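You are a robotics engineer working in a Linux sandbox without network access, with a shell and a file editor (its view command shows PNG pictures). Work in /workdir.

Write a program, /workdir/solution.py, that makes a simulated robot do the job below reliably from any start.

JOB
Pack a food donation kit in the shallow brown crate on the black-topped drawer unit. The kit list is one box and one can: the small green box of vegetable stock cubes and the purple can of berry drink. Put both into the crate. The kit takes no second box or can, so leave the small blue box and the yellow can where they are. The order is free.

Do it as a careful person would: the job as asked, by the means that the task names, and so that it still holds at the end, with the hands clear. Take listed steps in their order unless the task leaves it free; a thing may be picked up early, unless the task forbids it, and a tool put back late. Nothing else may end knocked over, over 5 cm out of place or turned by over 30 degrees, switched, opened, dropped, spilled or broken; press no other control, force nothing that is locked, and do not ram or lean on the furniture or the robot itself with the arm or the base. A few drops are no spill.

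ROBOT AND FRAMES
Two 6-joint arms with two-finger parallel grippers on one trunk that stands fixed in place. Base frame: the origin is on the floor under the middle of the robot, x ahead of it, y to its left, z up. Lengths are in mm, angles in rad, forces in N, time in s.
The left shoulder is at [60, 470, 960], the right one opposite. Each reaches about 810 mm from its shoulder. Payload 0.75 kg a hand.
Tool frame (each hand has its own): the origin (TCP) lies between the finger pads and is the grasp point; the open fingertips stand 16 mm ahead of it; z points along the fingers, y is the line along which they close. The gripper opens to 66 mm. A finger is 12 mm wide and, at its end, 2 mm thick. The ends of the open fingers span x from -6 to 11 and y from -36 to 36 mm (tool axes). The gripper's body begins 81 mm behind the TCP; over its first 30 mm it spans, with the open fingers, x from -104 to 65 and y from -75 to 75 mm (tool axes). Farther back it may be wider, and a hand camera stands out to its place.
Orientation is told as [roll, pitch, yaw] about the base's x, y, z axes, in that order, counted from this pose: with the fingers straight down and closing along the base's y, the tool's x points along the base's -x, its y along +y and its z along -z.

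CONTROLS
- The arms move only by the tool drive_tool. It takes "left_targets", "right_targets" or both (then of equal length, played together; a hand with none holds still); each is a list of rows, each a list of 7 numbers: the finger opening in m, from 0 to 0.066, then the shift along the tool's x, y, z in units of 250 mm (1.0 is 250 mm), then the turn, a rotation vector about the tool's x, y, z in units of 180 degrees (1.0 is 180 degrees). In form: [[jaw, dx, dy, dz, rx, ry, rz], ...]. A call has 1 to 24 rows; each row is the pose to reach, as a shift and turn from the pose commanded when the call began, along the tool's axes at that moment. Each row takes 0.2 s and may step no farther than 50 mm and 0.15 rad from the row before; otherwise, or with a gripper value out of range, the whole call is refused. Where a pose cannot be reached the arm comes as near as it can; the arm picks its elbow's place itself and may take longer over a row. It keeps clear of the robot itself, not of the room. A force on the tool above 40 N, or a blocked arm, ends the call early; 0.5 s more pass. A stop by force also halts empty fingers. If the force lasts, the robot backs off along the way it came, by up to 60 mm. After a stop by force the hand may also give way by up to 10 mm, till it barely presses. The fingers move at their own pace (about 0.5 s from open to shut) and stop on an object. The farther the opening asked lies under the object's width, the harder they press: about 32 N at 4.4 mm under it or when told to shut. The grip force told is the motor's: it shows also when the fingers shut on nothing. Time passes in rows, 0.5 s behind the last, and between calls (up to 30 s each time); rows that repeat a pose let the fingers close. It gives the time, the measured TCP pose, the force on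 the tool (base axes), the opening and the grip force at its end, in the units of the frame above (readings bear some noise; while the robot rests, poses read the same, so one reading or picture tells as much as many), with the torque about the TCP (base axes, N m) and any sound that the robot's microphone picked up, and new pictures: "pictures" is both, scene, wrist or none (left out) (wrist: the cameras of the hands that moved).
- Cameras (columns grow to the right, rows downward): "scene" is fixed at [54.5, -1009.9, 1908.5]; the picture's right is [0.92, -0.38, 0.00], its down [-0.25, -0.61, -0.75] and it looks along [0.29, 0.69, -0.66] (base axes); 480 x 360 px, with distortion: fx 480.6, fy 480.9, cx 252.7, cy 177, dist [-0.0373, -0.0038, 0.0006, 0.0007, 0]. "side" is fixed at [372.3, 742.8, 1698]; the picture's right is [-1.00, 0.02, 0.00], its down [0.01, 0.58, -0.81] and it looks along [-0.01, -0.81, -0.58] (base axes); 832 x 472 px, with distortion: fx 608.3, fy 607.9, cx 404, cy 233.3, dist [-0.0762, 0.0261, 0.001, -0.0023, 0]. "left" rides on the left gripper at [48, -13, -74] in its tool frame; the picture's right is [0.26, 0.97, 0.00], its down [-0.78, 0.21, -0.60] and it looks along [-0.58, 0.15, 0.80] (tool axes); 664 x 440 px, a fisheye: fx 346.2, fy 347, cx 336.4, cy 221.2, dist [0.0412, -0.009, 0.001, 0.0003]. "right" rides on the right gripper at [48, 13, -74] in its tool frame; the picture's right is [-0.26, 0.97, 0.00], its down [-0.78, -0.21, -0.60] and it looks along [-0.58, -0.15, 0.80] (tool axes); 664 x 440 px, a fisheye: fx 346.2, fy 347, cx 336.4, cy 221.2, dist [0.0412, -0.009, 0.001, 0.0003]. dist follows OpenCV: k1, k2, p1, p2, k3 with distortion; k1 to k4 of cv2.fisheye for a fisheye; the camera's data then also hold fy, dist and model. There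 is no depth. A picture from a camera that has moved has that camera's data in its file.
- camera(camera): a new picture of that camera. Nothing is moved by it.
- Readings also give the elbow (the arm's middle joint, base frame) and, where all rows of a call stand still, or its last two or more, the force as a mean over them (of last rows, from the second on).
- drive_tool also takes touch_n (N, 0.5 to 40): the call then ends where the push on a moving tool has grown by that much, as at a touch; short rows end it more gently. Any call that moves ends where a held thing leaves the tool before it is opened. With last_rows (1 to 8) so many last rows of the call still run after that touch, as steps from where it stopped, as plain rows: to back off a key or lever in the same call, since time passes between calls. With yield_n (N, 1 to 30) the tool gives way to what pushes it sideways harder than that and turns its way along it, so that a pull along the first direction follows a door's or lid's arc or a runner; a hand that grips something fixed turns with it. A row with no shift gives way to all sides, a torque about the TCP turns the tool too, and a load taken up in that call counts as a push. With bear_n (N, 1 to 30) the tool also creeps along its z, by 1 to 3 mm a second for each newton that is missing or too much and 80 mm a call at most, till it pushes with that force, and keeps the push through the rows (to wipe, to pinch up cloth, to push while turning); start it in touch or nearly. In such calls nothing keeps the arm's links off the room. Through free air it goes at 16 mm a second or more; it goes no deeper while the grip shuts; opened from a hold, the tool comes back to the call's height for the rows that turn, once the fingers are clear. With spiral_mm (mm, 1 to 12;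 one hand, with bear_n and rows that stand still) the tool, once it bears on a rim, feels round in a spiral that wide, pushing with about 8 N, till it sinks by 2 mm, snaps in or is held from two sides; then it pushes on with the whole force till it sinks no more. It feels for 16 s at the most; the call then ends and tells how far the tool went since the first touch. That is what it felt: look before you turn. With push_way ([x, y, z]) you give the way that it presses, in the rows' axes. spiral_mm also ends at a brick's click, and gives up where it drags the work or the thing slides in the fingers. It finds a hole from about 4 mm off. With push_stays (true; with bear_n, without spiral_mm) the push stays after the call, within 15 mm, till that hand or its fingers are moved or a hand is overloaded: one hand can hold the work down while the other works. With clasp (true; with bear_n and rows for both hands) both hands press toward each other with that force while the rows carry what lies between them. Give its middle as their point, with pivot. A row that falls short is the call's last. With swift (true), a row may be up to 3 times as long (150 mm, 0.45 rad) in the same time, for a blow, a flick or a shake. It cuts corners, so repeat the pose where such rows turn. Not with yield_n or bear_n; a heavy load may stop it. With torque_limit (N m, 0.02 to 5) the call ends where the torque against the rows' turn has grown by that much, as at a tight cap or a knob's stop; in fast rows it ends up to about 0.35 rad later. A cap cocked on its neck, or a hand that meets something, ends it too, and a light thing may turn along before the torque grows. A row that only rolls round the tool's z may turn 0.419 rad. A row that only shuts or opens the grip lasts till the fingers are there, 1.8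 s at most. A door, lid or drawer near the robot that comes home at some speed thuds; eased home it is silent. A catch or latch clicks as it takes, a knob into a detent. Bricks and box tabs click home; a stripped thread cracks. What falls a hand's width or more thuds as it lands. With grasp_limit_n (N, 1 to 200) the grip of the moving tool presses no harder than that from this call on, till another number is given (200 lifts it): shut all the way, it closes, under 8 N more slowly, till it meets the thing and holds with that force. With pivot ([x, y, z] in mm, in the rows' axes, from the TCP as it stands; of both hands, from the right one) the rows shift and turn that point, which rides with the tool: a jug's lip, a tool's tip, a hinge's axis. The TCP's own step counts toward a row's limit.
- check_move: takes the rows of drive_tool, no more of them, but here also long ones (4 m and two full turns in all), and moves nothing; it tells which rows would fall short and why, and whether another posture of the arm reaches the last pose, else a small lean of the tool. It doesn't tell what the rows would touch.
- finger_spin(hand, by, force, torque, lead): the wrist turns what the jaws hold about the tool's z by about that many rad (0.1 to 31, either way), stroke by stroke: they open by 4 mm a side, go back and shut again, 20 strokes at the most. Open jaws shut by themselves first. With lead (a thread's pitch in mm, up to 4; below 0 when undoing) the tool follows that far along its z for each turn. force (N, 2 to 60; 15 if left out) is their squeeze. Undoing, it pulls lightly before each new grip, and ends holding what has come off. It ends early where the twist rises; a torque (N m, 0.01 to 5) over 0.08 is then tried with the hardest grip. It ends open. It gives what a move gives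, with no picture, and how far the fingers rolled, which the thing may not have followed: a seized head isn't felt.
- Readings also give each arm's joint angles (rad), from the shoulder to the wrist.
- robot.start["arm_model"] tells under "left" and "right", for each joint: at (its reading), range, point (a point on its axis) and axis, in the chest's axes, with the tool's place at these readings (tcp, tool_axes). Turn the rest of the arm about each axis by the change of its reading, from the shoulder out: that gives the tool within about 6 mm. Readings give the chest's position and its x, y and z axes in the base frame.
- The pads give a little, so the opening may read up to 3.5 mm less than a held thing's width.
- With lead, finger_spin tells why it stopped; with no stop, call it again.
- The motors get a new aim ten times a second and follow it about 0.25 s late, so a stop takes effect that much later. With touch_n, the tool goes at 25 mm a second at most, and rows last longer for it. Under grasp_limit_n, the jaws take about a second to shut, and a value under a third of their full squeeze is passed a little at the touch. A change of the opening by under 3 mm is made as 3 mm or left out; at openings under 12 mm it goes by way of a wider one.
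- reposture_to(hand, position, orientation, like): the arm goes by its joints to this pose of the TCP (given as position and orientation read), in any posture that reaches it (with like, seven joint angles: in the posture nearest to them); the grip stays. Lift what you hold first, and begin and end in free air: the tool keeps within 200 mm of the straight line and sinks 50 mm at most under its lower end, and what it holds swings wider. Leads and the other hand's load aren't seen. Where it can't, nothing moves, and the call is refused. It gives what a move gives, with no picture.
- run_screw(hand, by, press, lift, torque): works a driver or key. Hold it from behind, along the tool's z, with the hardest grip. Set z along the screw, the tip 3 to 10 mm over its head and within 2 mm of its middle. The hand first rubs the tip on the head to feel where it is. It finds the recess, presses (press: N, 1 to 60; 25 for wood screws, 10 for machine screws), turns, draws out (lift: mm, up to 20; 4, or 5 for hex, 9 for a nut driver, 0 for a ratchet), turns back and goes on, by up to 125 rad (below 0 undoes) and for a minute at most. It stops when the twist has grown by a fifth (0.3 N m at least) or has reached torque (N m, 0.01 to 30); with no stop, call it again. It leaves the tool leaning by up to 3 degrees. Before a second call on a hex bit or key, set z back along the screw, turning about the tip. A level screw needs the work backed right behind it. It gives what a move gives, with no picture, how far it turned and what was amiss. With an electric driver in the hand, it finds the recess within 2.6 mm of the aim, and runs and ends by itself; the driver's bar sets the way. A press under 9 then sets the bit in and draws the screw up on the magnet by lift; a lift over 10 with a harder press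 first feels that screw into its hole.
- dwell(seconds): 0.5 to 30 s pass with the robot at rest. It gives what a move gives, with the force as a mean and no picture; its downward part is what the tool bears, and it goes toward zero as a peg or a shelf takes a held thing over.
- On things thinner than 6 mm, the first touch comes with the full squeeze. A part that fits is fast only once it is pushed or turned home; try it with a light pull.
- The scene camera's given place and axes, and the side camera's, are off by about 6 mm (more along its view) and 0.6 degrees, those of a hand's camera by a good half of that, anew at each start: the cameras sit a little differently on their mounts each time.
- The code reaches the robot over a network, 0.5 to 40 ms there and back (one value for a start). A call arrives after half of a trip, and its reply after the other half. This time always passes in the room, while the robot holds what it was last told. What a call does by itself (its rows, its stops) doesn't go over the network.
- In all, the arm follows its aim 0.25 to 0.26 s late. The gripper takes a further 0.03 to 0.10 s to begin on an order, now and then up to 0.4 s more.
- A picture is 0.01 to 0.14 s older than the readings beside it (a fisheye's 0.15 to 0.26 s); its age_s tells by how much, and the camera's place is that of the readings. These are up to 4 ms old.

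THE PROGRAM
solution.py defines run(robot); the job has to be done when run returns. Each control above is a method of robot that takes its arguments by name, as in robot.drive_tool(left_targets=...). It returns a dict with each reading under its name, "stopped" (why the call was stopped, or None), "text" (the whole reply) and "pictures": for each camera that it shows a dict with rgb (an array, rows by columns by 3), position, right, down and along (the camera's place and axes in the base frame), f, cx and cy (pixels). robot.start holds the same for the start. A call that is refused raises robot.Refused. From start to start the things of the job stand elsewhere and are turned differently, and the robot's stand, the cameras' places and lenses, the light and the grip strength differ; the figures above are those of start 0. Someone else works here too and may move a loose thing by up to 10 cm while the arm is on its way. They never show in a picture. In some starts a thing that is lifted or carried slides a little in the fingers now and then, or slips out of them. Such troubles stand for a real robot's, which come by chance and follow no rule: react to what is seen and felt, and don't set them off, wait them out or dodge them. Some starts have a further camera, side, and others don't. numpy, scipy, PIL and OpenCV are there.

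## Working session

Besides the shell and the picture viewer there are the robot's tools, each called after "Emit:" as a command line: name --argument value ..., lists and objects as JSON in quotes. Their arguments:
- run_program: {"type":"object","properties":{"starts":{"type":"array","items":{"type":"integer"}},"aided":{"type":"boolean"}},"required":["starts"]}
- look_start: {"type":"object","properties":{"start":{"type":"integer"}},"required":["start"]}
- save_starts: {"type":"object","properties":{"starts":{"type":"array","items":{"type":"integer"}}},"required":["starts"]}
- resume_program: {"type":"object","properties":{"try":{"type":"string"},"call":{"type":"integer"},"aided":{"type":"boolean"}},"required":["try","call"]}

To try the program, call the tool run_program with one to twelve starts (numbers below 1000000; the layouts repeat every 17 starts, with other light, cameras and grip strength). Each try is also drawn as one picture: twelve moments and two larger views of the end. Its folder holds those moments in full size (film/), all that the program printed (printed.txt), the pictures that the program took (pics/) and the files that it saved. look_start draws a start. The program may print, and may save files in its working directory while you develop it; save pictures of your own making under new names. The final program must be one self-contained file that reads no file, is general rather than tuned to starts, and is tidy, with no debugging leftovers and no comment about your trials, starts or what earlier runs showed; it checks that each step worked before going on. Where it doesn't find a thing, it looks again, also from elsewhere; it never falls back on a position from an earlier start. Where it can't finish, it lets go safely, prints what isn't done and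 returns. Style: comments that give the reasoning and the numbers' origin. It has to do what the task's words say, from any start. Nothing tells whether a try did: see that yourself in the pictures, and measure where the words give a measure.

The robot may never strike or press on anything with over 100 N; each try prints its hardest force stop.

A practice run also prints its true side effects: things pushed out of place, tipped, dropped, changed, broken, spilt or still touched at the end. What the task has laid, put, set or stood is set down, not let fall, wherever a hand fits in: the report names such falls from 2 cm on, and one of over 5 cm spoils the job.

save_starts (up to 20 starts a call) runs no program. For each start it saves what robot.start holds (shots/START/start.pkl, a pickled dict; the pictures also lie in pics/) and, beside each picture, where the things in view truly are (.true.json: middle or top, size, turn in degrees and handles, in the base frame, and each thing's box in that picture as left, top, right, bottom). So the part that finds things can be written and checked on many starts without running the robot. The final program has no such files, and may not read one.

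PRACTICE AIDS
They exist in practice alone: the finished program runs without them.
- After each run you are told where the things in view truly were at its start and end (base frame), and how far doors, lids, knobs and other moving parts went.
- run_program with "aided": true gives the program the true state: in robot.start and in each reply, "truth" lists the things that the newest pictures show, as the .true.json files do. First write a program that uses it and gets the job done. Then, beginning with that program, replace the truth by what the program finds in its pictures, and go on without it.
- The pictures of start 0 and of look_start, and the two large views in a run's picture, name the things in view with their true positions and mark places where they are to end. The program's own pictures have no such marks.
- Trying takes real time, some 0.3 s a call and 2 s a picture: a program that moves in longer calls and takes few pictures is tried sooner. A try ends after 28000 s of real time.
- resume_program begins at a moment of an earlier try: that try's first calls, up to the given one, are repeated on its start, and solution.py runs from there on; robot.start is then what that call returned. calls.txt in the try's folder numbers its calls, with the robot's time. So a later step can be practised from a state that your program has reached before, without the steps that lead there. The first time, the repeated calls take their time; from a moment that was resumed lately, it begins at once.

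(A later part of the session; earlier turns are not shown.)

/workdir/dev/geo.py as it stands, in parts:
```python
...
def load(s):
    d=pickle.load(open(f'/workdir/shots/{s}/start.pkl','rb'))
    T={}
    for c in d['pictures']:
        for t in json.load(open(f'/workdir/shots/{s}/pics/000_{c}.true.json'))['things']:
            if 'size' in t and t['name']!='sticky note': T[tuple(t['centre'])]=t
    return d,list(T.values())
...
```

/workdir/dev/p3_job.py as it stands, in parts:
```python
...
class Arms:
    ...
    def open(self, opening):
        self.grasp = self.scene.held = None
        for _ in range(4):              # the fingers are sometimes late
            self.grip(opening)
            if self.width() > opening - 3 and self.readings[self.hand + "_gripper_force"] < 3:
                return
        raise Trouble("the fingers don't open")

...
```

```bash
cd /workdir/dev && cat p3_job.py; cat p9_dev.py
```

```text
# ------------------------------------------------------------------ acting

class Trouble(Exception):
    """A step didn't work out."""


class Arms:
    """Drives one hand at a time, so that it truly gets where it is sent."""

    def __init__(self, robot):
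        self.robot, self.readings = robot, robot.start
        self.commands = {hand: read_pose(robot.start, hand) for hand in HANDS}
        self.scene = Scene()
        self.fixed = [name for name in robot.start["pictures"] if name not in HANDS]
        self.scene.update([View(name, picture, robot.start) for name, picture in robot.start["pictures"].items()])
        self.grasp = None               # set while the hand holds something
        self.mishap = False             # set once something has fallen or been bumped
        self.use(HANDS[0])

    def use(self, hand):
        self.hand, self.plan = hand, Planner(self.scene, hand)
        self.jaw = min(self.width(), JAW_OPEN)

    def width(self):
        return self.readings[self.hand + "_grip_width"]

    def pose(self):
        at, axes = self.scene.true_tool(self.hand, read_pose(self.readings, self.hand))
        bearing = self.plan.bearing(at)
        heading = bearing + wrap(np.arctan2(-axes[0, 1], axes[1, 1]) - bearing)
        return np.r_[at, heading, np.arctan2(axes[:2, 2] @ [np.cos(heading), np.sin(heading)], -axes[2, 2])]

    def miss(self, pose):
        """How far the hand is from the pose: ahead, to the left and above."""
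        return (self.pose() - pose)[:3] @ rot(pose[3] * UP)

    def look(self, cameras):
        self.readings = self.robot.dwell(seconds=0.5)       # pictures are up to 0.26 s old
        self.check_hold()
        if self.grasp:
            self.scene.put(self.scene.held, self.grasp.shape, self.pose()[:4] - [0, 0, self.grasp.height, 0])
        self.scene.update([View(name, self.robot.camera(camera=name)["pictures"][name], self.readings)
                           for name in (self.hand, *cameras)])

    def send(self, rows, **options):
        """One call of drive_tool; the rows are shifts and turns from the commanded pose."""
        targets = [[self.jaw / 1000, *map(float, np.r_[row[:3] / 250, row[3:] / np.pi])] for row in rows]
        self.readings = self.robot.drive_tool(**{self.hand + "_targets": targets}, **options)
        at, axes = self.commands[self.hand]
        command = at + axes @ rows[-1][:3], axes @ rot(rows[-1][3:])
        measured, stopped = read_pose(self.readings, self.hand), self.readings["stopped"]
        self.commands[self.hand] = measured if stopped else command
        self.check_hold()
        if stopped:
            self.mishap = True
            raise Trouble(f"the arm {stopped}")

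    def steer(self, way, pace, lag=(0, np.eye(3))):
        """Lead the command through these poses at pace mm a row, ahead of them by the lag."""
        todo = [(at + lag[0], lag[1] @ axes) for at, axes in zip(*self.plan.reading_for(np.array(way)))]
        while todo:
            at, axes = self.commands[self.hand]
            rows = [np.zeros(6)]
            while todo and len(rows) <= 24:
                step = np.r_[(todo[0][0] - at) @ axes, rot_vector(axes.T @ todo[0][1])] - rows[-1]
                count = 1 + int(max(np.linalg.norm(step[:3]) / pace, np.linalg.norm(step[3:]) / 0.12))
                rows.append(rows[-1] + step / count)
                if count == 1:
                    todo.pop(0)
            self.send(rows[1:])

    def move(self, pose, pace=25):
        """Go straight to a pose nearby, making up for the lag that the arm has now."""
        (at, axes), (commanded_at, commanded_axes) = read_pose(self.readings, self.hand), self.commands[self.hand]
        self.steer([pose], pace, (commanded_at - at, commanded_axes @ axes.T))

    def settle(self, pose, tolerance, tries=4):
        """Friction leaves the arm up to 30 mm short after it has turned back, so ask again."""
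        for _ in range(tries):
            if np.all(np.abs(self.miss(pose)) <= tolerance):
                return
            self.move(pose)

    def travel(self, goal):
        """Bring the empty hand to a pose, keeping 25 mm off everything on the way."""
        way = self.plan.route(self.pose(), goal, hand_points(self.jaw), 25)
        self.steer(way, 35)

    def grip(self, opening, limit=200):
        self.jaw = opening
        self.send(np.zeros((3, 6)), grasp_limit_n=limit)

    def open(self, opening):
        self.grasp = self.scene.held = None
        for _ in range(4):              # the fingers are sometimes late
            self.grip(opening)
            if self.width() > opening - 3 and self.readings[self.hand + "_gripper_force"] < 3:
                return
        raise Trouble("the fingers don't open")

    def check_hold(self):
        """Fingers that have lost the thing run on inward, by more than the 3.5 mm that the pads give."""
        if self.grasp and self.width() < self.grasp.width - 6:
            name = self.scene.held
            self.leave(name, self.grasp.shape)
            self.scene.confirmed.discard(name)
            self.mishap = True
            raise Trouble("it slipped out of the fingers")

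    def leave(self, name, shape, spread=None):
        """From now on, expect the thing under the hand."""
        pose = self.pose()
        self.scene.put(name, shape, [*pose[:2], self.scene.foot_height(name, pose), pose[3]], spread)
        self.grasp = self.scene.held = None


class Packer(Arms):
    """The job: find each thing, take it, set it down in the crate and see that it is there."""

    def __init__(self, robot):
        super().__init__(robot)
        self.packed = set()
        self.home = None                # where the crate stood before any mishap
        self.strokes = 0                # how often it has been slid back

    def attempt(self, subject, step, *arguments):
        """Run a step, and tell whether it worked."""
        try:
            step(*arguments)
        except (Trouble, self.robot.Refused) as trouble:
            print(f"{subject}: {trouble}")
            return False
        return True

    def choose_hand(self):
        """Take the hand that is nearer to the work, and draw the other one out of the way."""
        places = [self.scene.state(name)[:2] for name in ("crate", *KIT) if name in self.scene.shape]
        idle, working = sorted(HANDS, key=lambda hand: -sum(np.sum((p - SHOULDER[hand][:2]) ** 2) for p in places))
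        self.use(idle)
        self.attempt("the idle arm", self.draw_back)
        self.use(working)

    def draw_back(self):
        """Bring the hand near its own shoulder, as high as it starts: there is room along its own arm."""
        pose, shoulder = self.pose(), self.plan.shoulder[:2]
        if np.linalg.norm(pose[:2] - shoulder) > 280 or pose[2] < TOP_Z + 200:
            self.travel(np.r_[shoulder + 240 * unit(pose[:2] - shoulder), TOP_Z + 255, self.plan.bearing(pose), 0])

    def lookouts(self):
        """Places that together cover the top: before the crate, in it, and to both sides."""
        shoulder = self.plan.shoulder[:2]
        crate = self.scene.state("crate")[:2] if "crate" in self.scene.shape else np.array([500.0, 0.0])
        outward = unit(crate - shoulder)
        left = np.array([-outward[1], outward[0]])
        return [shoulder + 380 * outward, crate, shoulder + 450 * outward + 170 * left,
                shoulder + 450 * outward - 170 * left, shoulder + 280 * outward]

    def find(self, name):
        """Look until the hand's camera shows the thing where the others agree that it is."""
        lookouts = self.lookouts() * 2
        aimed = False
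        while lookouts:
            aimed = name in self.scene.shape and not aimed
            self.travel(self.plan.view(self.scene.state(name) if aimed else lookouts.pop(0)))
            self.look(self.fixed)
            if self.scene.evidence[name][self.hand] > 0.15 and (aimed or name in self.scene.confirmed):
                return
        raise Trouble("it can't be found")

    def in_crate(self, name):
        if name not in self.scene.shape or "crate" not in self.scene.shape:
            return False
        return self.scene.inset(self.scene.corners(name)).min() > -2

    def reserved(self, name):
        """The box needs the crate's nearest spot: its low hand can't lean as far over the rim."""
        if name == "green" or "green" not in self.scene.shape or self.in_crate("green"):
            return None
        return self.plan.spot("green", self.plan.grasp_at("green", 0, 25 * DEG), 25 * DEG)[1]

    def aim(self, name, grasp):
        """Look at the thing from close by, and give the grasp anew."""
        self.look(self.fixed[:1])
        if self.scene.shape.get(name) is not grasp.shape or self.scene.evidence[name][self.hand] < 0.08:
            raise Trouble("it isn't where it was")
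        fresh = self.plan.grasp_at(name, *grasp.pose[3:], grasp.play)
        if np.linalg.norm((fresh.pose - grasp.pose)[:2]) > 20 or abs(fresh.pose[3] - grasp.pose[3]) > 15 * DEG:
            raise Trouble("it has been moved")
        return fresh

    def take(self, name):
        cost, grasp = self.plan.best_grasp(name, self.reserved(name))
        standing = grasp.shape is STANDING_CAN
        self.open(grasp.jaw)
        near = 85 if standing else 70 if grasp.shape is LYING_CAN else 55
        far = np.array([backed(grasp.pose, near + extra) for extra in (70, 45, 20)])
        self.travel(far[self.plan.slack(far).clip(max=0).argmax()])
        grasp = self.aim(name, grasp)
        for _ in range(3):
            self.move(backed(grasp.pose, near), 20)
            self.settle(backed(grasp.pose, near), [6, 3, 6])
            grasp = self.aim(name, grasp)
            if np.all(np.abs(self.miss(backed(grasp.pose, near))) < [12, 6, 12]):
                break
        self.scene.fallen.add(name)
        if not self.mishap:
            self.home = self.scene.state("crate")
        if standing:
            # Come down over the lid, which leaves 5.7 mm on either side; the
            # fingertips hang 20 mm under the TCP and pass 8 mm over it.
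            above = grasp.pose + (CAN_HEIGHT - grasp.height + 28) * RISE
            self.move(above, 15)
            self.settle(above, [6, 1.2, 8], tries=6)
        self.move(grasp.pose, 8)
        self.settle(grasp.pose, [6, 4, 4], tries=2)
        if self.miss(grasp.pose)[2] > 10:
            raise Trouble("the fingers don't get down beside it")
        # The carton is light and would dent; 12 N holds ten times its weight.
        self.grip(0, 12 if name == "green" else 200)
        if not grasp.width - 4 < self.width() < grasp.width + 4:
            raise Trouble(f"the fingers shut to {self.width():.0f} mm")
        self.grasp, self.scene.held = grasp, name

    def carry(self, goal):
        """Bring the held thing over a pose.  The gap allows for a slide in the
        fingers, and for a lying can's swinging down about its middle."""
        points = np.vstack([hand_points(self.grasp.width), self.grasp.load])
        gap = 50 if self.grasp.shape is LYING_CAN else 22
        way = self.plan.route(self.pose(), goal, points, gap, [self.scene.held])
        self.steer(way[:1], 15)
        self.steer(way[1:], 30)

    def bring(self, name):
        """Bring the thing over its spot at the rim's height, and see that the crate is still under it."""
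        for _ in range(3):
            if "crate" not in self.scene.shape:
                raise Trouble("the crate isn't where it was")
            spot = self.plan.best_spot(name, self.grasp, self.reserved(name))[1]
            crate = self.scene.state("crate")
            self.carry(spot + CRATE_SIZE[2] * RISE)
            self.look(self.fixed)
            change = self.scene.state("crate") - crate
            if np.linalg.norm(change[:2]) + 150 * abs(wrap(change[3], np.pi)) < 12:
                return spot
        raise Trouble("the crate doesn't stay in its place")

    def set_down(self, name, spot):
        """Lower the thing until it rests, let go, and draw the fingers off it."""
        grasp = self.grasp
        top = self.plan.eased(spot + 60 * RISE)
        self.steer([top], 15)
        # In free air the hand stays at most 10 mm over its command.  A thing that has
        # slid in the fingers touches early; the higher up, the surer that has to be.
        for aim in (40, 25, 12, 5, 0, -5, -10, -15, -20):
            self.steer([spot + (top - spot) * aim / 60 if aim > 0 else spot + aim * RISE], 6)
            height = self.miss(spot)[2]
            if height < -2 or height - aim > 11 + height / 3:
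                break
        if height > CRATE_SIZE[2] - 15:
            raise Trouble("it doesn't get down past the rim")
        self.steer([self.pose()], 5)    # take the push off, or the hand drops on letting go
        self.leave(name, grasp.shape, [8, 8, 1, 8 * DEG])
        self.open(grasp.jaw)
        self.withdraw([name])

    def withdraw(self, without=()):
        """Rise off whatever the fingers are near, and go back along them."""
        pose = self.pose()
        if pose[2] < TOP_Z + 170:
            way = self.plan.route(pose, backed(pose, 90), hand_points(self.jaw), 12, without)
            self.steer(way[:1], 10)
            self.steer(way[1:], 20)

    def back_off(self, name):
        if not self.grasp:
            self.open(max(self.jaw, 56))
            self.withdraw([name])

    def crate_astray(self):
        """Whether a mishap has left the crate off its place by half of what counts as moved."""
        if not self.mishap or self.home is None or "crate" not in self.scene.shape:
            return False
        change = self.scene.state("crate") - self.home
        return np.linalg.norm(change[:2]) > 25 or abs(wrap(change[3], np.pi)) > 15 * DEG

    def slide_crate(self):
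        """A can that falls on the rim shoves the light crate aside; slide it back."""
        self.strokes += 1
        start, end = self.plan.stroke(self.home)
        self.open(JAW_OPEN)
        self.travel(start)
        self.move(start, 10)
        self.settle(start, [8, 10, 5])
        for pose in np.linspace(start, end, 5)[1:]:     # in parts, as the arm's lag changes on the way
            self.move(pose, 8)
        self.move(backed(end, 30), 10)
        self.scene.put("crate", SHAPES["crate"][0], self.home)
        self.look(self.fixed)
        self.withdraw()

    def transfer(self, name):
        """Go on with the thing from wherever it is now."""
        if not self.grasp:
            if "crate" not in self.scene.confirmed:
                self.find("crate")
            self.find(name)
            inside = self.in_crate(name)
            # The crate goes back at once, unless the fallen thing lies in its way.
            if self.crate_astray() and self.strokes < 4 and (
                    inside or self.scene.inset(self.scene.corners(name), self.home).max() < -15):
                self.slide_crate()
                return
            if inside:
                self.packed.add(name)
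                return
            self.take(name)
        self.set_down(name, self.bring(name))

    def put_back(self, name):
        self.carry(self.grasp.pose)
        self.set_down(name, self.grasp.pose)

    def pack(self, name):
        for _ in range(12):
            if not self.attempt(KIT[name], self.transfer, name):
                self.attempt(KIT[name], self.back_off, name)
            if name in self.packed:
                return
        if self.grasp:
            self.attempt(KIT[name], self.put_back, name)

    def finish(self):
        self.draw_back()
        self.look(self.fixed)
        self.packed = {name for name in self.packed if self.in_crate(name)}


def run(robot):
    packer = Packer(robot)
    for _ in range(2):
        packer.choose_hand()
        for name in KIT:
            if name not in packer.packed:
                packer.pack(name)
        packer.attempt("the arm", packer.finish)
        if len(packer.packed) == len(KIT):
            print("Done: the purple can and the green box are in the crate.")
            return
    print("Not in the crate:", " and ".join(KIT[name] for name in KIT if name not in packer.packed))


# ======== development harness
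import pickle, sys, traceback, time
np.set_printoptions(precision=1, suppress=True, linewidth=220)
NOSIDE = %NOSIDE%
TRACE = open('trace.txt', 'w')
def tr(*a): print(*a, file=TRACE, flush=True)
FAULT = %FAULT%
_send = Arms.send
def send(s, rows, **kw):
    """practice only: let go of the thing once in mid carry, to exercise the recovery"""
    R = s.robot
    if FAULT and s.scene.held == FAULT[0] and not R.dropped and traceback.extract_stack()[-3].name == 'carry' and 'way[1:]' in traceback.extract_stack()[-3].line:
        R.dropped = True
        rng = np.random.default_rng(int(abs(R.start['right_position'][1] * 10 + R.start['pictures']['scene']['position'][0] * 10)))
        at, axes = s.commands[s.hand]; ins = np.array([s.scene.inset(at + axes @ r[:3]) for r in rows])
        want = rng.uniform(*FAULT[1:]); k = int(np.argmin(np.abs(ins - want)))
        # the fingers begin about 0.1 s late, the arm is 0.25 s late
        k = min(k + 1, len(rows) - 1)
        rows = list(rows[:k + 2]); rows = (rows + [rows[-1]] * 7)[:24]
        R.jaws = [s.jaw / 1000] * k + [0.066] * 4 + [0.0] * 24
        tr('    FAULT at row', k, 'inset', round(want), ins.round())
    _send(s, rows, **kw)
Arms.send = send
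class Proxy:
    def __init__(s, robot):
        s.r = robot; s.Refused = robot.Refused; s.start = dict(robot.start); s.packer = None; s.dropped = False; s.jaws = None
        if NOSIDE: s.start['pictures'] = {k: v for k, v in s.start['pictures'].items() if k != 'side'}
        s.log = [('start', {}, robot.start)]; s.n = 0
    def __getattr__(s, name):
        f = getattr(s.r, name)
        def call(**kw):
            if s.jaws and name == 'drive_tool':
                for key in kw:
                    if key.endswith('targets'): kw[key] = [[j, *row[1:]] for j, row in zip(s.jaws, kw[key])]
                s.jaws = None
            r = f(**kw); s.n += 1
            s.log.append((name, kw, r))
            if name == 'drive_tool':
                h = 'left' if 'left_targets' in kw else 'right'; rows = kw[h + '_targets']
                st = [f.name for f in traceback.extract_stack()[:-1]]; st = st[len(st) - st[::-1].index('run'):]
                P = s.packer; P.readings = r; p = P.pose()
                tr(f"{s.n:3d} t={r['t']:5.1f} {'/'.join(x for x in st if x not in ('send','steer','pack','move','sd','attempt','transfer')):22s} n={len(rows):2d} -> {p[:3]} {p[3]/DEG:.0f} {p[4]/DEG:.1f} e={read_pose(r,h)[0]-(P.commands[h][0]+P.commands[h][1]@np.array(rows[-1][1:4])*250)} F={np.array(r[h+'_wrist_force'])} w={r[h+'_grip_width']} g={r[h+'_gripper_force']}", 'STOP ' + r['stopped'][:90] if r['stopped'] else '', [l for l in r['text'].split('\n') if 'sound' in l or 'short' in l] or '')
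            return r
        return call
run0 = run
_use = Arms.use
def use(s, hand): s.robot.packer = s; _use(s, hand)
Arms.use = use
_upd = Scene.update
def upd(s, views):
    _upd(s, views); h = [v.name for v in views if v.name in HANDS][-1]; e = s.state(h)
    tr('    LOOK', ' '.join(f"{n[0]}:{s.state(n)[0]:.0f},{s.state(n)[1]:.0f},{s.state(n)[3]/DEG:.0f}{'' if s.shape[n] is SHAPES[n][0] else '!'+str(SHAPES[n].index(s.shape[n]))}({'/'.join(f'{x:.1f}' for x in s.evidence[n].values())})" if n in s.shape else n[0] + ':-' for n in THINGS), e[:3], e[3:] / DEG, s.state(h + ' mount'))
Scene.update = upd
_bg = Planner.best_grasp
def bg(s, name, res):
    c, g = _bg(s, name, res); tr('    GRASP', name, round(c), g.pose[:3], g.pose[3:] / DEG, g.jaw); return c, g
Planner.best_grasp = bg
_st = Planner.stroke
def st(s, home):
    e = _st(s, home); tr('    STROKE', e[:, :3].round().tolist(), (e[:, 3:] / DEG).round().tolist(), 'home', home); return e
Planner.stroke = st
_sd = Packer.set_down
def sd(s, name, spot): tr('    SPOT', name, spot[:3], spot[3:] / DEG); _sd(s, name, spot)
Packer.set_down = sd
def run(robot):
    P = Proxy(robot)
    try: run0(P)
    finally:
        TRACE.close()
        pickle.dump(P.log, open('log.pkl', 'wb'))
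```

```bash
cd /workdir/dev && sed -n 268,400p p1_see.py; cat tr.sh; ls ../tries 2>/dev/null | tail -20; ls ..
```

```text
class Scene:
    """What is believed about the things and the cameras, kept as a Kalman filter.

    A thing's state is x, y, the height of its foot and its turn.  A fixed
    camera's is its shift and turn from its reading, a hand's the same in its
    own axes, and a mount's the shift of the hand's camera on that hand.
    """

    def __init__(self):
        # The spreads are those told for the cameras and the arms' readings.
        spreads = {name: [40, 40, 1, 25 * DEG] for name in THINGS}
        spreads.update({name: [7] * 3 + [0.6 * DEG] * 3 for name in ("scene", "side")})
        spreads.update({hand: [5] * 3 + [3 * DEG] * 3 for hand in HANDS})
        spreads.update({hand + " mount": [2] * 3 for hand in HANDS})
        self.spreads = spreads
        ends = np.cumsum([len(s) for s in spreads.values()])
        self.index = {name: np.arange(end - len(s), end) for (name, s), end in zip(spreads.items(), ends)}
        self.x = np.zeros(ends[-1])
        self.cov = np.diag(np.concatenate(list(spreads.values())) ** 2)
        self.shape = {}                 # the things found so far, and how they rest
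        self.evidence = {}              # per thing and camera, how much of it the last look showed
        self.confirmed = set()          # things that two cameras have shown at one place
        self.fallen = set()             # things that have been handled, and may have fallen over
        self.held = None
        self.last_joints = {}

    # -- poses

    def put(self, name, shape, state, spread=None):
        i = self.index[name]
        self.shape[name] = shape
        self.x[i] = state
        self.cov[i, :] = self.cov[:, i] = 0
        self.cov[i, i] = np.square(spread or self.spreads[name])

    def forget(self, name):
        self.shape.pop(name, None)
        self.confirmed.discard(name)

    def state(self, name):
        return self.x[self.index[name]].copy()

    def thing_pose(self, name, x=None):
        state = (self.x if x is None else x)[self.index[name]]
        return state[:3], rot(state[3] * UP)

    def corners(self, name):
        at, turn = self.thing_pose(name)
        return self.shape[name].corners @ turn.T + at

    def true_tool(self, hand, reading, x=None):
        error = (self.x if x is None else x)[self.index[hand]]
        position, axes = reading
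        return position + axes @ error[:3], axes @ rot(error[3:])

    def camera_pose(self, view, x=None):
        x = self.x if x is None else x
        if view.name not in HANDS:
            error = x[self.index[view.name]]
            return view.position + error[:3], rot(error[3:]) @ view.axes
        read_at, read_axes = view.tool
        at, axes = self.true_tool(view.name, view.tool, x)
        mount = (view.position - read_at) @ read_axes + x[self.index[view.name + " mount"]]
        return at + axes @ mount, axes @ read_axes.T @ view.axes

    def to_camera(self, view, name, x=None):
        """Matrix and offset that take a body's own points into the camera's axes."""
        eye, axes = self.camera_pose(view, x)
        if name in THINGS:
            at, turn = self.thing_pose(name, x)
        else:                           # a finger; its name is the sign of its y
            at, turn = self.true_tool(view.name, view.tool, x)
            turn = turn * [1, name, 1]
            at = at + turn[:, 1] * view.jaw / 2
        return turn.T @ axes, (at - eye) @ axes

    def seen_from(self, view, name, points):
        matrix, offset = self.to_camera(view, name)
        return points @ matrix + offset

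    # -- what hides what

    def mask_robot(self, view):
        view.hidden[:] = 0
        if view.name in HANDS:
            # The fingers, and their roots, which fill the picture's lower corners.
            root = np.vstack([oblong(-10, 26, 10, 42, -34), FINGER[2]])
            for sign, part in itertools.product((-1, 1), (FINGER[:2], FINGER[1:], root)):
                view.cover(view.hidden, self.seen_from(view, sign, part.reshape(-1, 3)), 8)
            return
        eye, axes = self.camera_pose(view)
        cube = np.array(oblong(-1, 1, -1, 1, -1) + oblong(-1, 1, -1, 1, 1), float)
        for hand in HANDS:
            at, turn = read_pose(view.readings, hand)
            elbow, wrist = np.array(view.readings[hand + "_elbow"]), at - WRIST_TO_TCP * turn[:, 2]
            parts = [np.vstack([a + 28 * cube, b + 28 * cube]) for a, b in ((SHOULDER[hand], elbow), (elbow, wrist))]
            parts += [at + np.array(part) @ turn.T for part in (
                oblong(-35, 35, -70, 70, -60) + oblong(-30, 30, -40, 40, -200) + oblong(-6, 6, -36, 36, 16),
                oblong(-104, 0, -25, 25, -85) + oblong(-104, 0, -25, 25, -135))]
            for part in parts:
                view.cover(view.hidden, (part - eye) @ axes, 1)

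    def mask_for(self, view, name):
        """The pixels in which the robot or a nearer thing may hide this thing."""
        mask = view.hidden.copy()
        depth = {n: np.linalg.norm(self.seen_from(view, n, s.middle)) for n, s in self.shape.items()}
        for other, shape in self.shape.items():
            if other == name or (other == "crate" and name not in depth):
                continue
            if other != "crate":
                if name == "crate" or depth[other] < depth.get(name, np.inf):
                    grow = 3 + int(3 * view.lens["f"] / depth[other])
                    view.cover(mask, self.seen_from(view, other, shape.corners), grow)
                continue
            # Each of the crate's walls hides a thing that stands behind it.
            at, turn = self.thing_pose("crate")
            ends = (np.array([self.camera_pose(view)[0], self.thing_pose(name)[0]]) - at) @ turn
            for axis in (0, 1):
                for sign in (-1, 1):
                    if np.prod(sign * ends[:, axis] - shape.half[axis]) < 0:
                        wall = shape.corners[sign * shape.corners[:, axis] > shape.half[axis] - 12]
                        view.cover(mask, self.seen_from(view, "crate", wall), 2)
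        return mask

    # -- finding things anywhere

    def support(self, votes, shape, states, place):
        """Per view and trial state, the votes within the thing's coloured outline,
        as a share of the pixels that such a thing would fill at place."""
        cos, sin = np.cos(states[:, 3]), np.sin(states[:, 3])
        turns = np.stack([cos, sin, 0 * cos, -sin, cos, 0 * cos, 0 * cos, 0 * cos, 1 + 0 * cos], 1).reshape(-1, 3, 3)
        points = shape.skin_points @ turns + states[:, None, :3]
        normals = shape.skin_normals @ turns
#!/bin/bash
# tr.sh run from to : compact trace
sed -n "${2:-1},${3:-400}p" /workdir/runs/$1/trace.txt | sed -E 's/ y:[^ ]+ b:[^ ]+//; s/\] \[[^]]*\] \[[^]]*\]$/]/; s/ +/ /g; s/\[ /[/g' | cut -c1-${W:-170}
__pycache__
dev
pics
runs
shots
solution.py
start0
```

```bash
cd /workdir/dev && ls ../runs | tr '\n' ' '; python - <<'E'
import pickle,glob,collections
import numpy as np
keys=collections.Counter()
ex={}
for f in sorted(glob.glob('/workdir/runs/01*/log.pkl'))[:]:
    try: L=pickle.load(open(f,'rb'))
    except Exception as e: print(f,e); continue
    for i,(n,kw,r) in enumerate(L):
        for k in r:
            kk=k.replace('left','H').replace('right','H')
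            keys[kk]+=1
            if kk not in ex: ex[kk]=(f,i,r[k] if k not in('pictures','arm_model','text') else '')
for k,v in keys.items(): print(k,v,str(ex[k])[:260])
E
```

```text
002_start0 003_start0 006_start15 006_start16 006_start3 006_start5 006_start6 006_start7 007_start0 008_start1 008_start2 008_start3 008_start4 008_start5 008_start6 008_start7 008_start8 009_start10 009_start11 009_start12 009_start13 009_start7 009_start9 010_start14 010_start15 010_start16 010_start17 010_start18 010_start19 010_start20 010_start21 010_start22 010_start23 010_start24 010_start25 011_start1 011_start16 011_start2 011_start3 012_start2 013_start10 013_start11 013_start12 013_start2 013_start4 013_start5 013_start6 013_start8 stopped 2810 ('/workdir/runs/010_start14/log.pkl', 0, None)
text 2810 ('/workdir/runs/010_start14/log.pkl', 0, '')
t 2006 ('/workdir/runs/010_start14/log.pkl', 0, 0.0)
H_position 4012 ('/workdir/runs/010_start14/log.pkl', 0, [300.5, 470.2, 1159.2])
H_orientation 4012 ('/workdir/runs/010_start14/log.pkl', 0, [-0.002, 0.009, -0.002])
H_wrist_force 4012 ('/workdir/runs/010_start14/log.pkl', 0, [-0.4, -0.1, 0.7])
H_wrist_torque 4012 ('/workdir/runs/010_start14/log.pkl', 0, [0.03, -0.03, -0.02])
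H_grip_width 4012 ('/workdir/runs/010_start14/log.pkl', 0, 66.0)
H_gripper_force 4012 ('/workdir/runs/010_start14/log.pkl', 0, 0.0)
H_joint angles 4012 ('/workdir/runs/010_start14/log.pkl', 0, [-0.002, -0.335, 0.0, 1.58, 0.002, 1.904, -0.003])
H_elbow 4012 ('/workdir/runs/010_start14/log.pkl', 0, [17.8, 470.0, 1262.8])
chest position 2006 ('/workdir/runs/010_start14/log.pkl', 0, [-0.0, -0.0, 960.1])
chest axes 2006 ('/workdir/runs/010_start14/log.pkl', 0, [[1.0, 0.0, 0.0], [0.0, 1.0, 0.0], [0.0, 0.0, 1.0]])
pictures 2810 ('/workdir/runs/010_start14/log.pkl', 0, '')
arm_model 24 ('/workdir/runs/010_start14/log.pkl', 0, '')
H joints allow a turn about the tool's z of 1580 ('/workdir/runs/010_start14/log.pkl', 1, [2.967, -2.967])
H_mean force 1360 ('/workdir/runs/010_start14/log.pkl', 2, [-0.71, -0.14, -1.27])
taken 804 ('/workdir/runs/010_start14/log.pkl', 3, '')
heard 3 ('/workdir/runs/010_start16/log.pkl', 20, 'thud')
stopped in row 9 (H hand) 2 ('/workdir/runs/010_start16/log.pkl', 20, 'the held thing left the tool; the commanded pose is now the measured one')
stopped in row 7 (H hand) 2 ('/workdir/runs/011_start16/log.pkl', 20, 'the held thing left the tool; the commanded pose is now the measured one')
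stops so far 50 ('/workdir/runs/011_start2/log.pkl', 56, '1, the hardest at 40 N')
stopped in row 2 (H hand) 1 ('/workdir/runs/011_start2/log.pkl', 59, 'the force on the tool passed its limit at 40 N (the readings are from after the stop); the commanded pose is now the measured one')
stopped in row 4 (H hand) 2 ('/workdir/runs/011_start2/log.pkl', 60, 'the force on the tool passed its limit at 40 N (the readings are from after the stop); the commanded pose is now the measured one')
H hand out of reach, approached as far as the arm can 2 ('/workdir/runs/011_start3/log.pkl', 41, 'row 7 (row 7: joint 5 at its end (1 is at the shoulder); short by 16.0 mm and 0.0 rad)')
stopped in row 6 (H hand) 3 ('/workdir/runs/013_start2/log.pkl', 19, 'the held thing left the tool; the commanded pose is now the measured one')
```

```bash
cd /workdir/dev && cat ../runs/013_start5/printed.txt | head -30; W=200 ./tr.sh 013_start5 1 140 | cut -c1-200 | head -120
```

```text
the purple can: it slipped out of the fingers
the purple can: the fingers shut to 61 mm
the purple can: the fingers don't open
the purple can: the arm stopped in row 6 (right hand): the held thing left the tool; the commanded pose is now the measured one
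the green box: it slipped out of the fingers
Done: the purple can and the green box are in the crate.
 LOOK c:578,18,45(1.3/0.3/0.2) p:347,-224,-2(0.1/0.3/0.0) g:301,-83,159(0.8/0.6/0.0) [-0.6 -0. -0.2]
 1 t= 3.4 find/travel n=11 -> [305.5 -260.4 1152.1] 40 4.1 e=[3.5 2.1 -3.5] F=[12.6 8.9 10.3] w=65.9 g=0.1 
 LOOK c:578,19,45(0.7/1.3) p:347,-224,-11(0.4/0.2) g:301,-82,158(0.3/0.8) [2.4 -3.4 -3.5]
 GRASP purple 0 [346.8 -224.4 983.1] [40.6 45. ] 66.0
 5 t= 6.7 take/open/grip n= 3 -> [303.2 -263.8 1152.3] 41 1.9 e=[2.9 2. -3.6] F=[10.3 7.7 7. ] w=65.9 g=0.0 
 6 t= 9.3 take/travel n=10 -> [265.8 -294.8 1093.5] 41 44.3 e=[2.3 0.9 0.7] F=[8.1 4.9 8.2] w=65.9 g=0.1 
 LOOK c:578,19,45(0.5/1.3) p:348,-225,-13(0.9/0.2) g:302,-82,158(0.7/0.8) [4.2 -3.8 -4.4]
 10 t= 12.0 take n= 4 -> [298. -266.9 1048.9] 41 46.2 e=[-1.6 -1.7 5.4] F=[1. -1.8 8.3] w=65.9 g=0.0 
 LOOK c:579,18,45(0.3/1.3) p:348,-226,-10(0.9/0.2) g:302,-82,158(0.7/0.8) [3.5 -2.7 -4.8]
 14 t= 15.0 take n= 5 -> [345.4 -228. 1041.8] 41 44.1 e=[-4.4 -3.5 -1.8] F=[-9.8 -6.5 -3.4] w=65.9 g=0.0 
 15 t= 17.1 take n= 8 -> [355.1 -222. 992. ] 40 45.8 e=[2.3 0.4 7.2] F=[-0.1 0.9 8.8] w=65.9 g=0.1 
 16 t= 18.1 take/settle n= 1 -> [348.1 -225.7 979.6] 40 44.8 e=[2. 0.6 3.7] F=[4.6 4.2 6.8] w=65.9 g=0.1 
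 17 t= 19.4 take/grip n= 3 -> [347.7 -225.2 979.3] 40 45.0 e=[1.6 1.1 3.4] F=[4.9 2.6 5.6] w=64.8 g=22.7 
 18 t= 20.9 bring/carry n= 4 -> [346.3 -225.9 1011.3] 40 42.7 e=[-1.4 -0.7 -18.2] F=[3.6 -0.1 -15.2] w=64.8 g=23.7 
 FAULT at row 11 inset -35 [-186. -167. -149. -131. -112. -94. -85. -76. -66. -57. -39. -21. -2. 16. 34. 53. 71. 89.]
 19 t= 25.9 bring/carry n=20 -> [539.2 -132.3 1112.6] 36 44.9 e=[-1.1 0.5 -0.1] F=[-12.2 -8.2 -5.3] w=0.0 g=18.5 
 20 t= 27.2 back_off/open/grip n= 3 -> [539.2 -132.2 1112.6] 36 44.8 e=[-1.1 0.6 -0.1] F=[-17. -11.7 -8.8] w=55.9 g=0.0 
 21 t= 29.2 find/travel n= 7 -> [454.9 -193.4 1116.1] 35 18.1 e=[5.2 2. -17.4] F=[-0.3 -1.7 -9.6] w=55.9 g=0.0 
 LOOK c:581,21,46(0.7/1.2) p:548,-148,83!1(0.8/0.7) g:302,-82,158(0.0/0.8) [2.8 -7.3 -1.1]
 GRASP purple 1423 [548.5 -147.8 940. ] [83.4 30. ] 66.0
 25 t= 33.0 take/open/grip n= 3 -> [458. -196.8 1114.7] 34 17.7 e=[4.6 1.5 -15.2] F=[7.3 3.7 -2.3] w=65.9 g=0.0 
 26 t= 36.2 take/travel n=13 -> [540.4 -217.1 1060.8] 83 30.0 e=[0. 0.3 -0.4] F=[-26.4 -7.4 -12.2] w=65.9 g=0.1 
 LOOK c:583,21,46(0.3/1.2) p:549,-149,81!1(0.5/0.7) g:302,-82,158(0.8/0.8) [6. -0.5 -0.6]
 30 t= 38.9 take n= 4 -> [545.3 -185.4 1008.2] 81 29.9 e=[2. -1.8 7.3] F=[4.8 1.2 7.4] w=65.9 g=0.1 
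 31 t= 39.7 take/settle n= 1 -> [543.9 -184. 998.9] 81 29.8 e=[2.4 -2.5 5.5] F=[6.7 1.5 7.8] w=65.9 g=0.0 
 LOOK c:588,25,44(0.2/1.3) p:549,-148,81!1(0.4/0.7) g:303,-82,158(0.0/0.8) [7.6 -3.4 2.1]
 35 t= 43.4 take n= 9 -> [547.2 -147.3 941.8] 81 30.4 e=[0.1 -1.6 5.9] F=[-8.5 -5.4 3.3] w=65.9 g=0.0 
 36 t= 44.8 take/grip n= 3 -> [547.9 -146.4 940.6] 81 30.5 e=[0.9 -0.7 4.7] F=[11.4 3.2 11.1] w=61.0 g=23.1 
 37 t= 45.9 back_off/open/grip n= 3 -> [547.9 -146.4 940.6] 81 30.5 e=[0.9 -0.7 4.7] F=[10.2 3.7 10.9] w=61.0 g=22.8 
 38 t= 47.0 back_off/open/grip n= 3 -> [547.9 -146.5 940.6] 81 30.5 e=[0.9 -0.8 4.7] F=[10. 3.1 9.6] w=61.0 g=22.9 
 39 t= 48.2 back_off/open/grip n= 3 -> [547.9 -146.5 940.6] 81 30.5 e=[0.9 -0.8 4.7] F=[9. 4.3 9.5] w=61.0 g=22.9 
 40 t= 49.3 back_off/open/grip n= 3 -> [547.9 -146.5 940.6] 81 30.5 e=[0.9 -0.8 4.7] F=[8.6 1.1 9.9] w=61.0 g=22.9 
 41 t= 51.5 find/travel n=16 -> [545.5 -153.3 1056.5] 76 29.8 e=[82.8 55.1 -95.6] F=[-9.1 -3.9 -5.5] w=55.9 g=0.1 STOP stopped in row 6 (right hand): the held thing left the tool; the commanded pose i
 42 t= 52.7 back_off/open/grip n= 3 -> [545.5 -153.2 1056.6] 76 29.8 e=[0. 0.1 0.1] F=[2.2 1.9 1.4] w=55.9 g=0.1 
 43 t= 53.4 back_off/withdraw n= 1 -> [547.9 -153.7 1041.9] 75 28.9 e=[2.5 -0.5 -14.7] F=[31. 13.9 9.4] w=55.9 g=0.0 
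 44 t= 55.2 back_off/withdraw n= 6 -> [537.4 -195.7 1115.6] 75 34.6 e=[3.2 0.9 -19.1] F=[-1.5 0.5 -10.6] w=55.9 g=0.0 
 45 t= 57.9 find/travel n=11 -> [460.9 -206.5 1124.9] 33 19.3 e=[3.2 1.7 -8.4] F=[14.2 7.7 5. ] w=55.9 g=0.2 
 LOOK c:604,45,44(0.8/1.3) p:422,-151,22!1(0.0/0.4) g:303,-82,159(0.0/0.8) [0.8 -7.4 -0.7]
 49 t= 62.2 find/travel n=10 -> [296.2 -248.1 1151.3] 43 5.2 e=[2.5 2.8 -4.3] F=[11.1 9.3 9.7] w=55.9 g=0.1 
 LOOK c:603,45,44(0.7/1.3) p:411,-124,118!1(0.7/0.5) g:302,-82,159(0.5/0.8) [2. -7.5 -3.8]
 STROKE [[608.0, -34.0, 960.0], [569.0, -75.0, 961.0]] [[44.0, 45.0], [45.0, 45.0]] home [578.6 18.2 906.1 0.8]
 53 t= 64.9 slide_crate/open/grip n= 3 -> [293.7 -250.3 1153.6] 42 4.9 e=[1.1 1.9 -5. ] F=[12.8 9.6 9.4] w=65.9 g=0.0 
 54 t= 69.7 slide_crate/travel n=21 -> [605.1 -32.2 1040.5] 44 53.5 e=[-2.6 2.2 10.2] F=[0. 1.4 5.2] w=65.9 g=0.1 
 55 t= 72.0 slide_crate n= 9 -> [608.5 -36.3 955.8] 44 45.0 e=[-2. 0.4 5.6] F=[-27.1 -18.5 -4.3] w=65.9 g=0.1 
 56 t= 73.0 slide_crate n= 2 -> [599.3 -42.9 935.7] 44 42.8 e=[-0.9 2.2 -19.3] F=[28.5 21.9 0.7] w=65.9 g=0.1 
 57 t= 74.3 slide_crate n= 4 -> [588.6 -54.6 958.8] 45 44.8 e=[-0.9 2.6 -21.3] F=[26.6 19. 1.3] w=65.9 g=0.1 
 58 t= 75.2 slide_crate n= 2 -> [578.5 -64.9 962.3] 45 45.2 e=[-1.4 2.9 -19.9] F=[23. 18. 0.3] w=65.9 g=0.1 
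 59 t= 76.2 slide_crate n= 2 -> [571.1 -76.2 963.9] 45 45.3 e=[0.3 2.3 -17.2] F=[20.8 15.7 -1.6] w=65.9 g=0.0 
 60 t= 77.3 slide_crate n= 3 -> [555.3 -88.8 984.1] 45 45.2 e=[1.1 3.9 -15.4] F=[19.5 14.3 -0.9] w=65.9 g=0.0 
 LOOK c:572,16,45(0.6/1.2) p:411,-124,116!1(0.0/0.5) g:302,-82,159(0.0/0.8) [0.7 -5.2 -1.7]
 64 t= 80.0 slide_crate/withdraw n= 3 -> [554. -85. 1005.8] 46 42.4 e=[-0.8 0.9 -18.3] F=[-4. -2.4 -8.2] w=65.9 g=0.1 
 65 t= 81.8 slide_crate/withdraw n= 6 -> [511.8 -127.1 1047.4] 46 42.8 e=[0.4 3.9 -11.3] F=[18.2 12.7 5.2] w=65.9 g=0.0 
 66 t= 84.2 find/travel n= 9 -> [365.8 -169.7 1160.9] 45 5.6 e=[-2.4 -3.3 5.3] F=[-14.8 -16.2 -17.4] w=65.9 g=0.0 
 LOOK c:572,16,45(0.8/1.3) p:411,-124,117!1(0.7/0.5) g:302,-82,159(0.7/0.8) [1. -5.6 -2.8]
 GRASP purple 355 [411. -124.1 939.9] [117. 40.] 66.0
 70 t= 87.6 take/open/grip n= 3 -> [365.8 -169.7 1162.7] 43 6.7 e=[-2.3 -2.7 6.1] F=[-12.8 -12.4 -13.7] w=65.9 g=0.1 
 71 t= 92.0 take/travel n=19 -> [450.8 -206.2 1051.3] 117 39.6 e=[-1. -1.8 4.1] F=[-22.6 -6.7 -7.7] w=65.9 g=0.1 
 LOOK c:573,16,45(0.4/1.3) p:412,-125,117!1(0.3/0.5) g:303,-82,157(0.6/0.8) [10.8 5.3 -2. ]
 75 t= 94.8 take n= 4 -> [434.8 -166.4 1000.1] 117 39.6 e=[1.7 -3.6 11. ] F=[4. 0.2 7. ] w=65.9 g=0.1 
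 76 t= 95.5 take/settle n= 1 -> [432.1 -164.3 993.7] 117 40.3 e=[1.3 -3.4 11.4] F=[5.7 1.6 6.2] w=65.9 g=0.1 
 LOOK c:573,16,45(0.2/1.3) p:412,-125,118!1(0.2/0.5) g:303,-83,157(0.2/0.8) [11. 5.4 -1.4]
 80 t= 99.2 take n= 9 -> [413.3 -121.4 940. ] 118 40.3 e=[2.7 0.1 11.3] F=[4.6 0.1 6.5] w=65.9 g=0.1 
 81 t=100.6 take/grip n= 3 -> [413.2 -121.2 939.5] 118 40.3 e=[2.6 0.3 10.8] F=[3.6 -0.8 8.6] w=64.8 g=22.7 
 82 t=103.2 bring/carry n=10 -> [416.2 -119.9 1046.4] 117 39.8 e=[3.3 1.5 -23.5] F=[-0.8 -0.4 -13. ] w=64.8 g=23.1 
 83 t=107.2 bring/carry n=17 -> [640.1 -29.7 1094.1] 37 71.3 e=[-1.7 -1.5 -1.1] F=[-5.8 -5.7 0.3] w=64.8 g=22.7 
 LOOK c:573,16,45(0.0/1.2) p:641,-30,37!1(0.0/0.4) g:303,-82,158(0.0/0.8) [2.2 -12.1 -1.4]
 SPOT purple [641.9 -28.1 955.1] [37.2 55. ]
 87 t=110.3 set_down n= 6 -> [640.9 -28.8 1016. ] 37 61.0 e=[-1. -0.7 0.8] F=[-8.6 -5. -1.3] w=64.8 g=22.6 
 88 t=111.7 set_down n= 4 -> [640.2 -28.5 990.6] 37 58.3 e=[-1.6 -0.4 -4.6] F=[-28.8 -20.5 -7.9] w=64.8 g=23.5 
 89 t=112.8 set_down n= 3 -> [639.8 -28.7 977.6] 37 56.9 e=[-2.1 -0.6 -2.5] F=[-21.5 -15.7 -4.9] w=64.8 g=23.2 
 90 t=113.9 set_down n= 3 -> [640.4 -29.1 966.4] 37 56.0 e=[-1.4 -1. -0.7] F=[-15. -12.1 -3.2] w=64.8 g=22.5 
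 91 t=114.9 set_down n= 2 -> [640.6 -28.8 957.2] 37 55.0 e=[-1.3 -0.8 -2.9] F=[-29.1 -22.1 -5.5] w=64.8 g=23.1 
 92 t=115.6 set_down n= 1 -> [641. -28.4 956.7] 37 54.9 e=[-0.9 -0.4 1.6] F=[-28.4 -20.9 -4.1] w=64.8 g=23.4 
 93 t=116.3 set_down n= 1 -> [641.5 -27.9 956.6] 37 55.2 e=[-0.4 0.1 6.5] F=[6.1 4.3 5.2] w=64.8 g=23.0 
 94 t=117.1 set_down n= 1 -> [642.3 -27.1 954.5] 37 55.6 e=[0.4 0.9 9.5] F=[2.3 3.1 4.9] w=64.8 g=22.7 
 95 t=117.8 set_down n= 1 -> [642.7 -26.8 950. ] 37 55.6 e=[0.8 1.2 10. ] F=[5.4 5.5 5.3] w=64.8 g=22.9 
 96 t=119.0 set_down n= 3 -> [642. -27.7 947.9] 37 54.9 e=[-0.7 -0.9 -2.2] F=[-6.1 -4.1 0.3] w=64.8 g=22.6 
 97 t=120.1 set_down/open/grip n= 3 -> [642.5 -27.3 948.3] 37 55.2 e=[-0.2 -0.5 -1.8] F=[-5. -5.1 -0.5] w=65.9 g=0.0 
 98 t=122.3 set_down/withdraw n= 8 -> [643.6 -27.1 1001.6] 37 60.8 e=[1.3 0.3 -26.9] F=[29.2 21.5 1.6] w=65.9 g=0.0 
 99 t=124.0 set_down/withdraw n= 6 -> [585.8 -70.8 1031.5] 37 53.5 e=[2.3 1.3 -18.3] F=[22.8 17.1 2.8] w=65.9 g=0.1 
100 t=125.8 find/travel n= 6 -> [523.7 -117.7 1078.8] 37 33.2 e=[2.7 2. -20.2] F=[-0.7 -1.2 -9.1] w=65.9 g=0.1 
 LOOK c:573,13,45(0.6/1.1) p:643,-15,39!1(0.4/0.6) g:303,-84,157(0.0/0.8) [2.8 -8.4 -2.6]
104 t=130.5 find/travel n=14 -> [273.9 -130.8 1143.9] 58 4.1 e=[2.8 4. -11.8] F=[2.3 2.2 -7. ] w=65.9 g=0.2 
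 LOOK c:573,14,44(0.7/1.1) p:643,-15,39!1(0.2/0.6) g:303,-84,158(0.8/0.8) [1.5 -8.4 -2. ]
 GRASP green -9 [303.2 -84.5 939.8] [-21.9 30. ] 56.0
108 t=133.6 take/open/grip n= 3 -> [273.9 -129.9 1144.7] 55 4.1 e=[2. 3.9 -10.5] F=[6.2 7.5 0.5] w=55.9 g=0.0 
109 t=137.9 take/travel n=19 -> [243.4 -63.4 1050.1] -22 30.7 e=[-1.9 -2.2 2.2] F=[-2.1 -21.4 -7.9] w=55.9 g=0.1 
 LOOK c:573,14,45(0.7/1.1) p:643,-15,38!1(0.0/0.6) g:303,-85,158(0.6/0.8) [-9.5 -0.5 -2.8]
113 t=140.7 take n= 4 -> [278.6 -71.8 994.4] -22 30.1 e=[-0.8 1.3 9.2] F=[0.5 4.3 6.6] w=55.9 g=0.1 
114 t=141.4 take/settle n= 1 -> [277.9 -74.9 985.2] -22 30.0 e=[-0.3 1.3 7.1] F=[1.1 5.5 7.7] w=55.9 g=0.0 
 LOOK c:573,14,45(0.3/1.1) p:643,-15,38!1(0.0/0.5) g:303,-85,158(0.6/0.4) [-9.4 -0.3 -1.6]
118 t=144.8 take n= 7 -> [302.3 -83.3 942.3] -22 29.7 e=[-0.9 3. 9.1] F=[0.3 3.9 7.3] w=55.9 g=0.0 
119 t=146.9 take/grip n= 3 -> [303.3 -83.6 940.2] -22 29.9 e=[0.1 2.7 7. ] F=[0.3 3.3 6.1] w=28.1 g=10.6 
120 t=148.3 bring/carry n= 4 -> [303.3 -83.9 973.1] -22 30.8 e=[-0. -0.4 -17.3] F=[1.3 -1.7 -9.9] w=28.1 g=10.8 
121 t=150.4 bring/carry n=16 -> [370.3 -61.1 1047.9] -1 30.7 e=[-155.7 -44. -25.5] F=[5.9 10.6 6. ] w=0.0 g=0.1 STOP stopped in row 6 (right hand): the held thing left the tool; the commanded pose is 
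122 t=152.0 back_off/open/grip n= 3 -> [369.5 -60.9 1047.6] -1 30.5 e=[-0.8 0.2 -0.3] F=[1.8 1.6 1.6] w=55.6 g=0.0 
123 t=152.7 back_off/withdraw n= 1 -> [369.5 -60.8 1047.5] -1 30.5 e=[-0. 0. -0.1] F=[5.7 8.5 5.5] w=55.6 g=0.0 
124 t=154.5 back_off/withdraw n= 6 -> [323.6 -56.1 1107.7] -1 29.8 e=[-0.3 4. -17.3] F=[0. -1.9 -10.1] w=55.6 g=0.1 
125 t=158.0 find/travel n=15 -> [323. -123.2 1149.1] 53 9.9 e=[-0.7 -0.8 -0.5] F=[-10.6 -13.1 -15.1] w=55.6 g=0.1 
 LOOK c:574,13,45(0.7/1.1) p:643,-15,38!1(0.3/0.6) g:355,-77,-2(0.8/0.8) [1.5 -7.4 -3. ]
 GRASP green -18 [355.1 -77. 940.8] [-2.3 30. ] 56.0
129 t=161.0 take/open/grip n= 3 -> [321.2 -136.3 1150. ] 51 5.4 e=[-0.3 -0.9 0.3] F=[-7.6 -9.5 -10.6] w=55.6 g=0.0 
130 t=164.5 take/travel n=15 -> [291.9 -74.9 1054.3] -2 29.8 e=[-0.8 -0.4 5.4] F=[-1.2 -8. -0.6] w=55.6 g=0.1 
 LOOK c:573,14,45(0.7/1.1) p:643,-15,39!1(0.2/0.6) g:355,-77,-3(0.6/0.8) [-8.2 -1.6 -1.5]
134 t=167.3 take n= 4 -> [325.2 -74.3 991.6] -3 30.6 e=[-3.4 1. 8.6] F=[0. 3.4 7.3] w=55.6 g=0.0 
 LOOK c:573,14,44(0.4/1.1) p:643,-15,38!1(0.1/0.5) g:355,-77,-3(0.6/0.6) [-7.4 -1.7 -1.8]
138 t=170.8 take n= 8 -> [357.2 -75.9 943.9] -3 30.0 e=[-1.2 2. 9.6] F=[1.4 4.5 7.4] w=55.6 g=0.1 
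139 t=173.1 take/grip n= 3 -> [358.3 -76.2 942. ] -3 30.0 e=[-0.1 1.7 7.7] F=[1.3 3.7 5.9] w=28.1 g=10.4 
140 t=174.9 bring/carry n= 6 -> [357.9 -75.5 1003.7] -3 29.0 e=[-0.5 0.6 -18.2] F=[1.1 -1.1 -11.3] w=28.1 g=10.2 
141 t=177.9 bring/carry n=12 -> [521.8 -12.4 1085. ] 45 45.3 e=[-1.7 0.3 0. ] F=[-19. -19.1 -10.8] w=28.1 g=10.5 
 LOOK c:574,13,45(0.3/1.0) p:643,-15,39!1(0.1/0.6) g:522,-12,45(0.7/0.7) [6.9 -4.5 -3.8]
 SPOT green [523.5 -12.9 945. ] [44.6 30. ]
145 t=180.8 set_down n= 5 -> [520.5 -11.8 1008.5] 45 37.0 e=[-3. 1.1 3.5] F=[-15.8 -13.9 -5.4] w=28.1 g=10.2 
146 t=182.2 set_down n= 4 -> [521.4 -12.7 987.6] 45 35.0 e=[-2.1 0.1 2.7] F=[-16.4 -14.3 -4.7] w=28.1 g=10.6 
147 t=183.4 set_down n= 3 -> [521.9 -12.8 972.3] 45 33.1 e=[-1.7 0. 2.3] F=[-24.1 -22.3 -8.2] w=28.1 g=10.5 
148 t=184.5 set_down n= 3 -> [521.8 -13.6 960.1] 45 31.3 e=[-1.7 -0.7 3.1] F=[-20.9 -20.2 -5.5] w=28.1 g=10.4 
149 t=185.5 set_down n= 2 -> [522.2 -13.1 952.4] 45 30.5 e=[-1.3 -0.2 2.5] F=[-20.7 -21.2 -5.4] w=28.1 g=10.4 
150 t=186.2 set_down n= 1 -> [521.8 -13.1 947.5] 45 29.9 e=[-1.7 -0.2 2.5] F=[-20.9 -20.2 -5.3] w=28.1 g=10.2 
151 t=187.0 set_down n= 1 -> [522.2 -12.2 947.7] 45 30.3 e=[-1.3 0.7 7.7] F=[-3.6 -3.8 4.6] w=28.1 g=10.1 
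152 t=187.7 set_down n= 1 -> [524.3 -10.6 946.4] 45 31.0 e=[0.7 2.3 11.5] F=[15.9 16.9 14.7] w=28.4 g=11.2 
```

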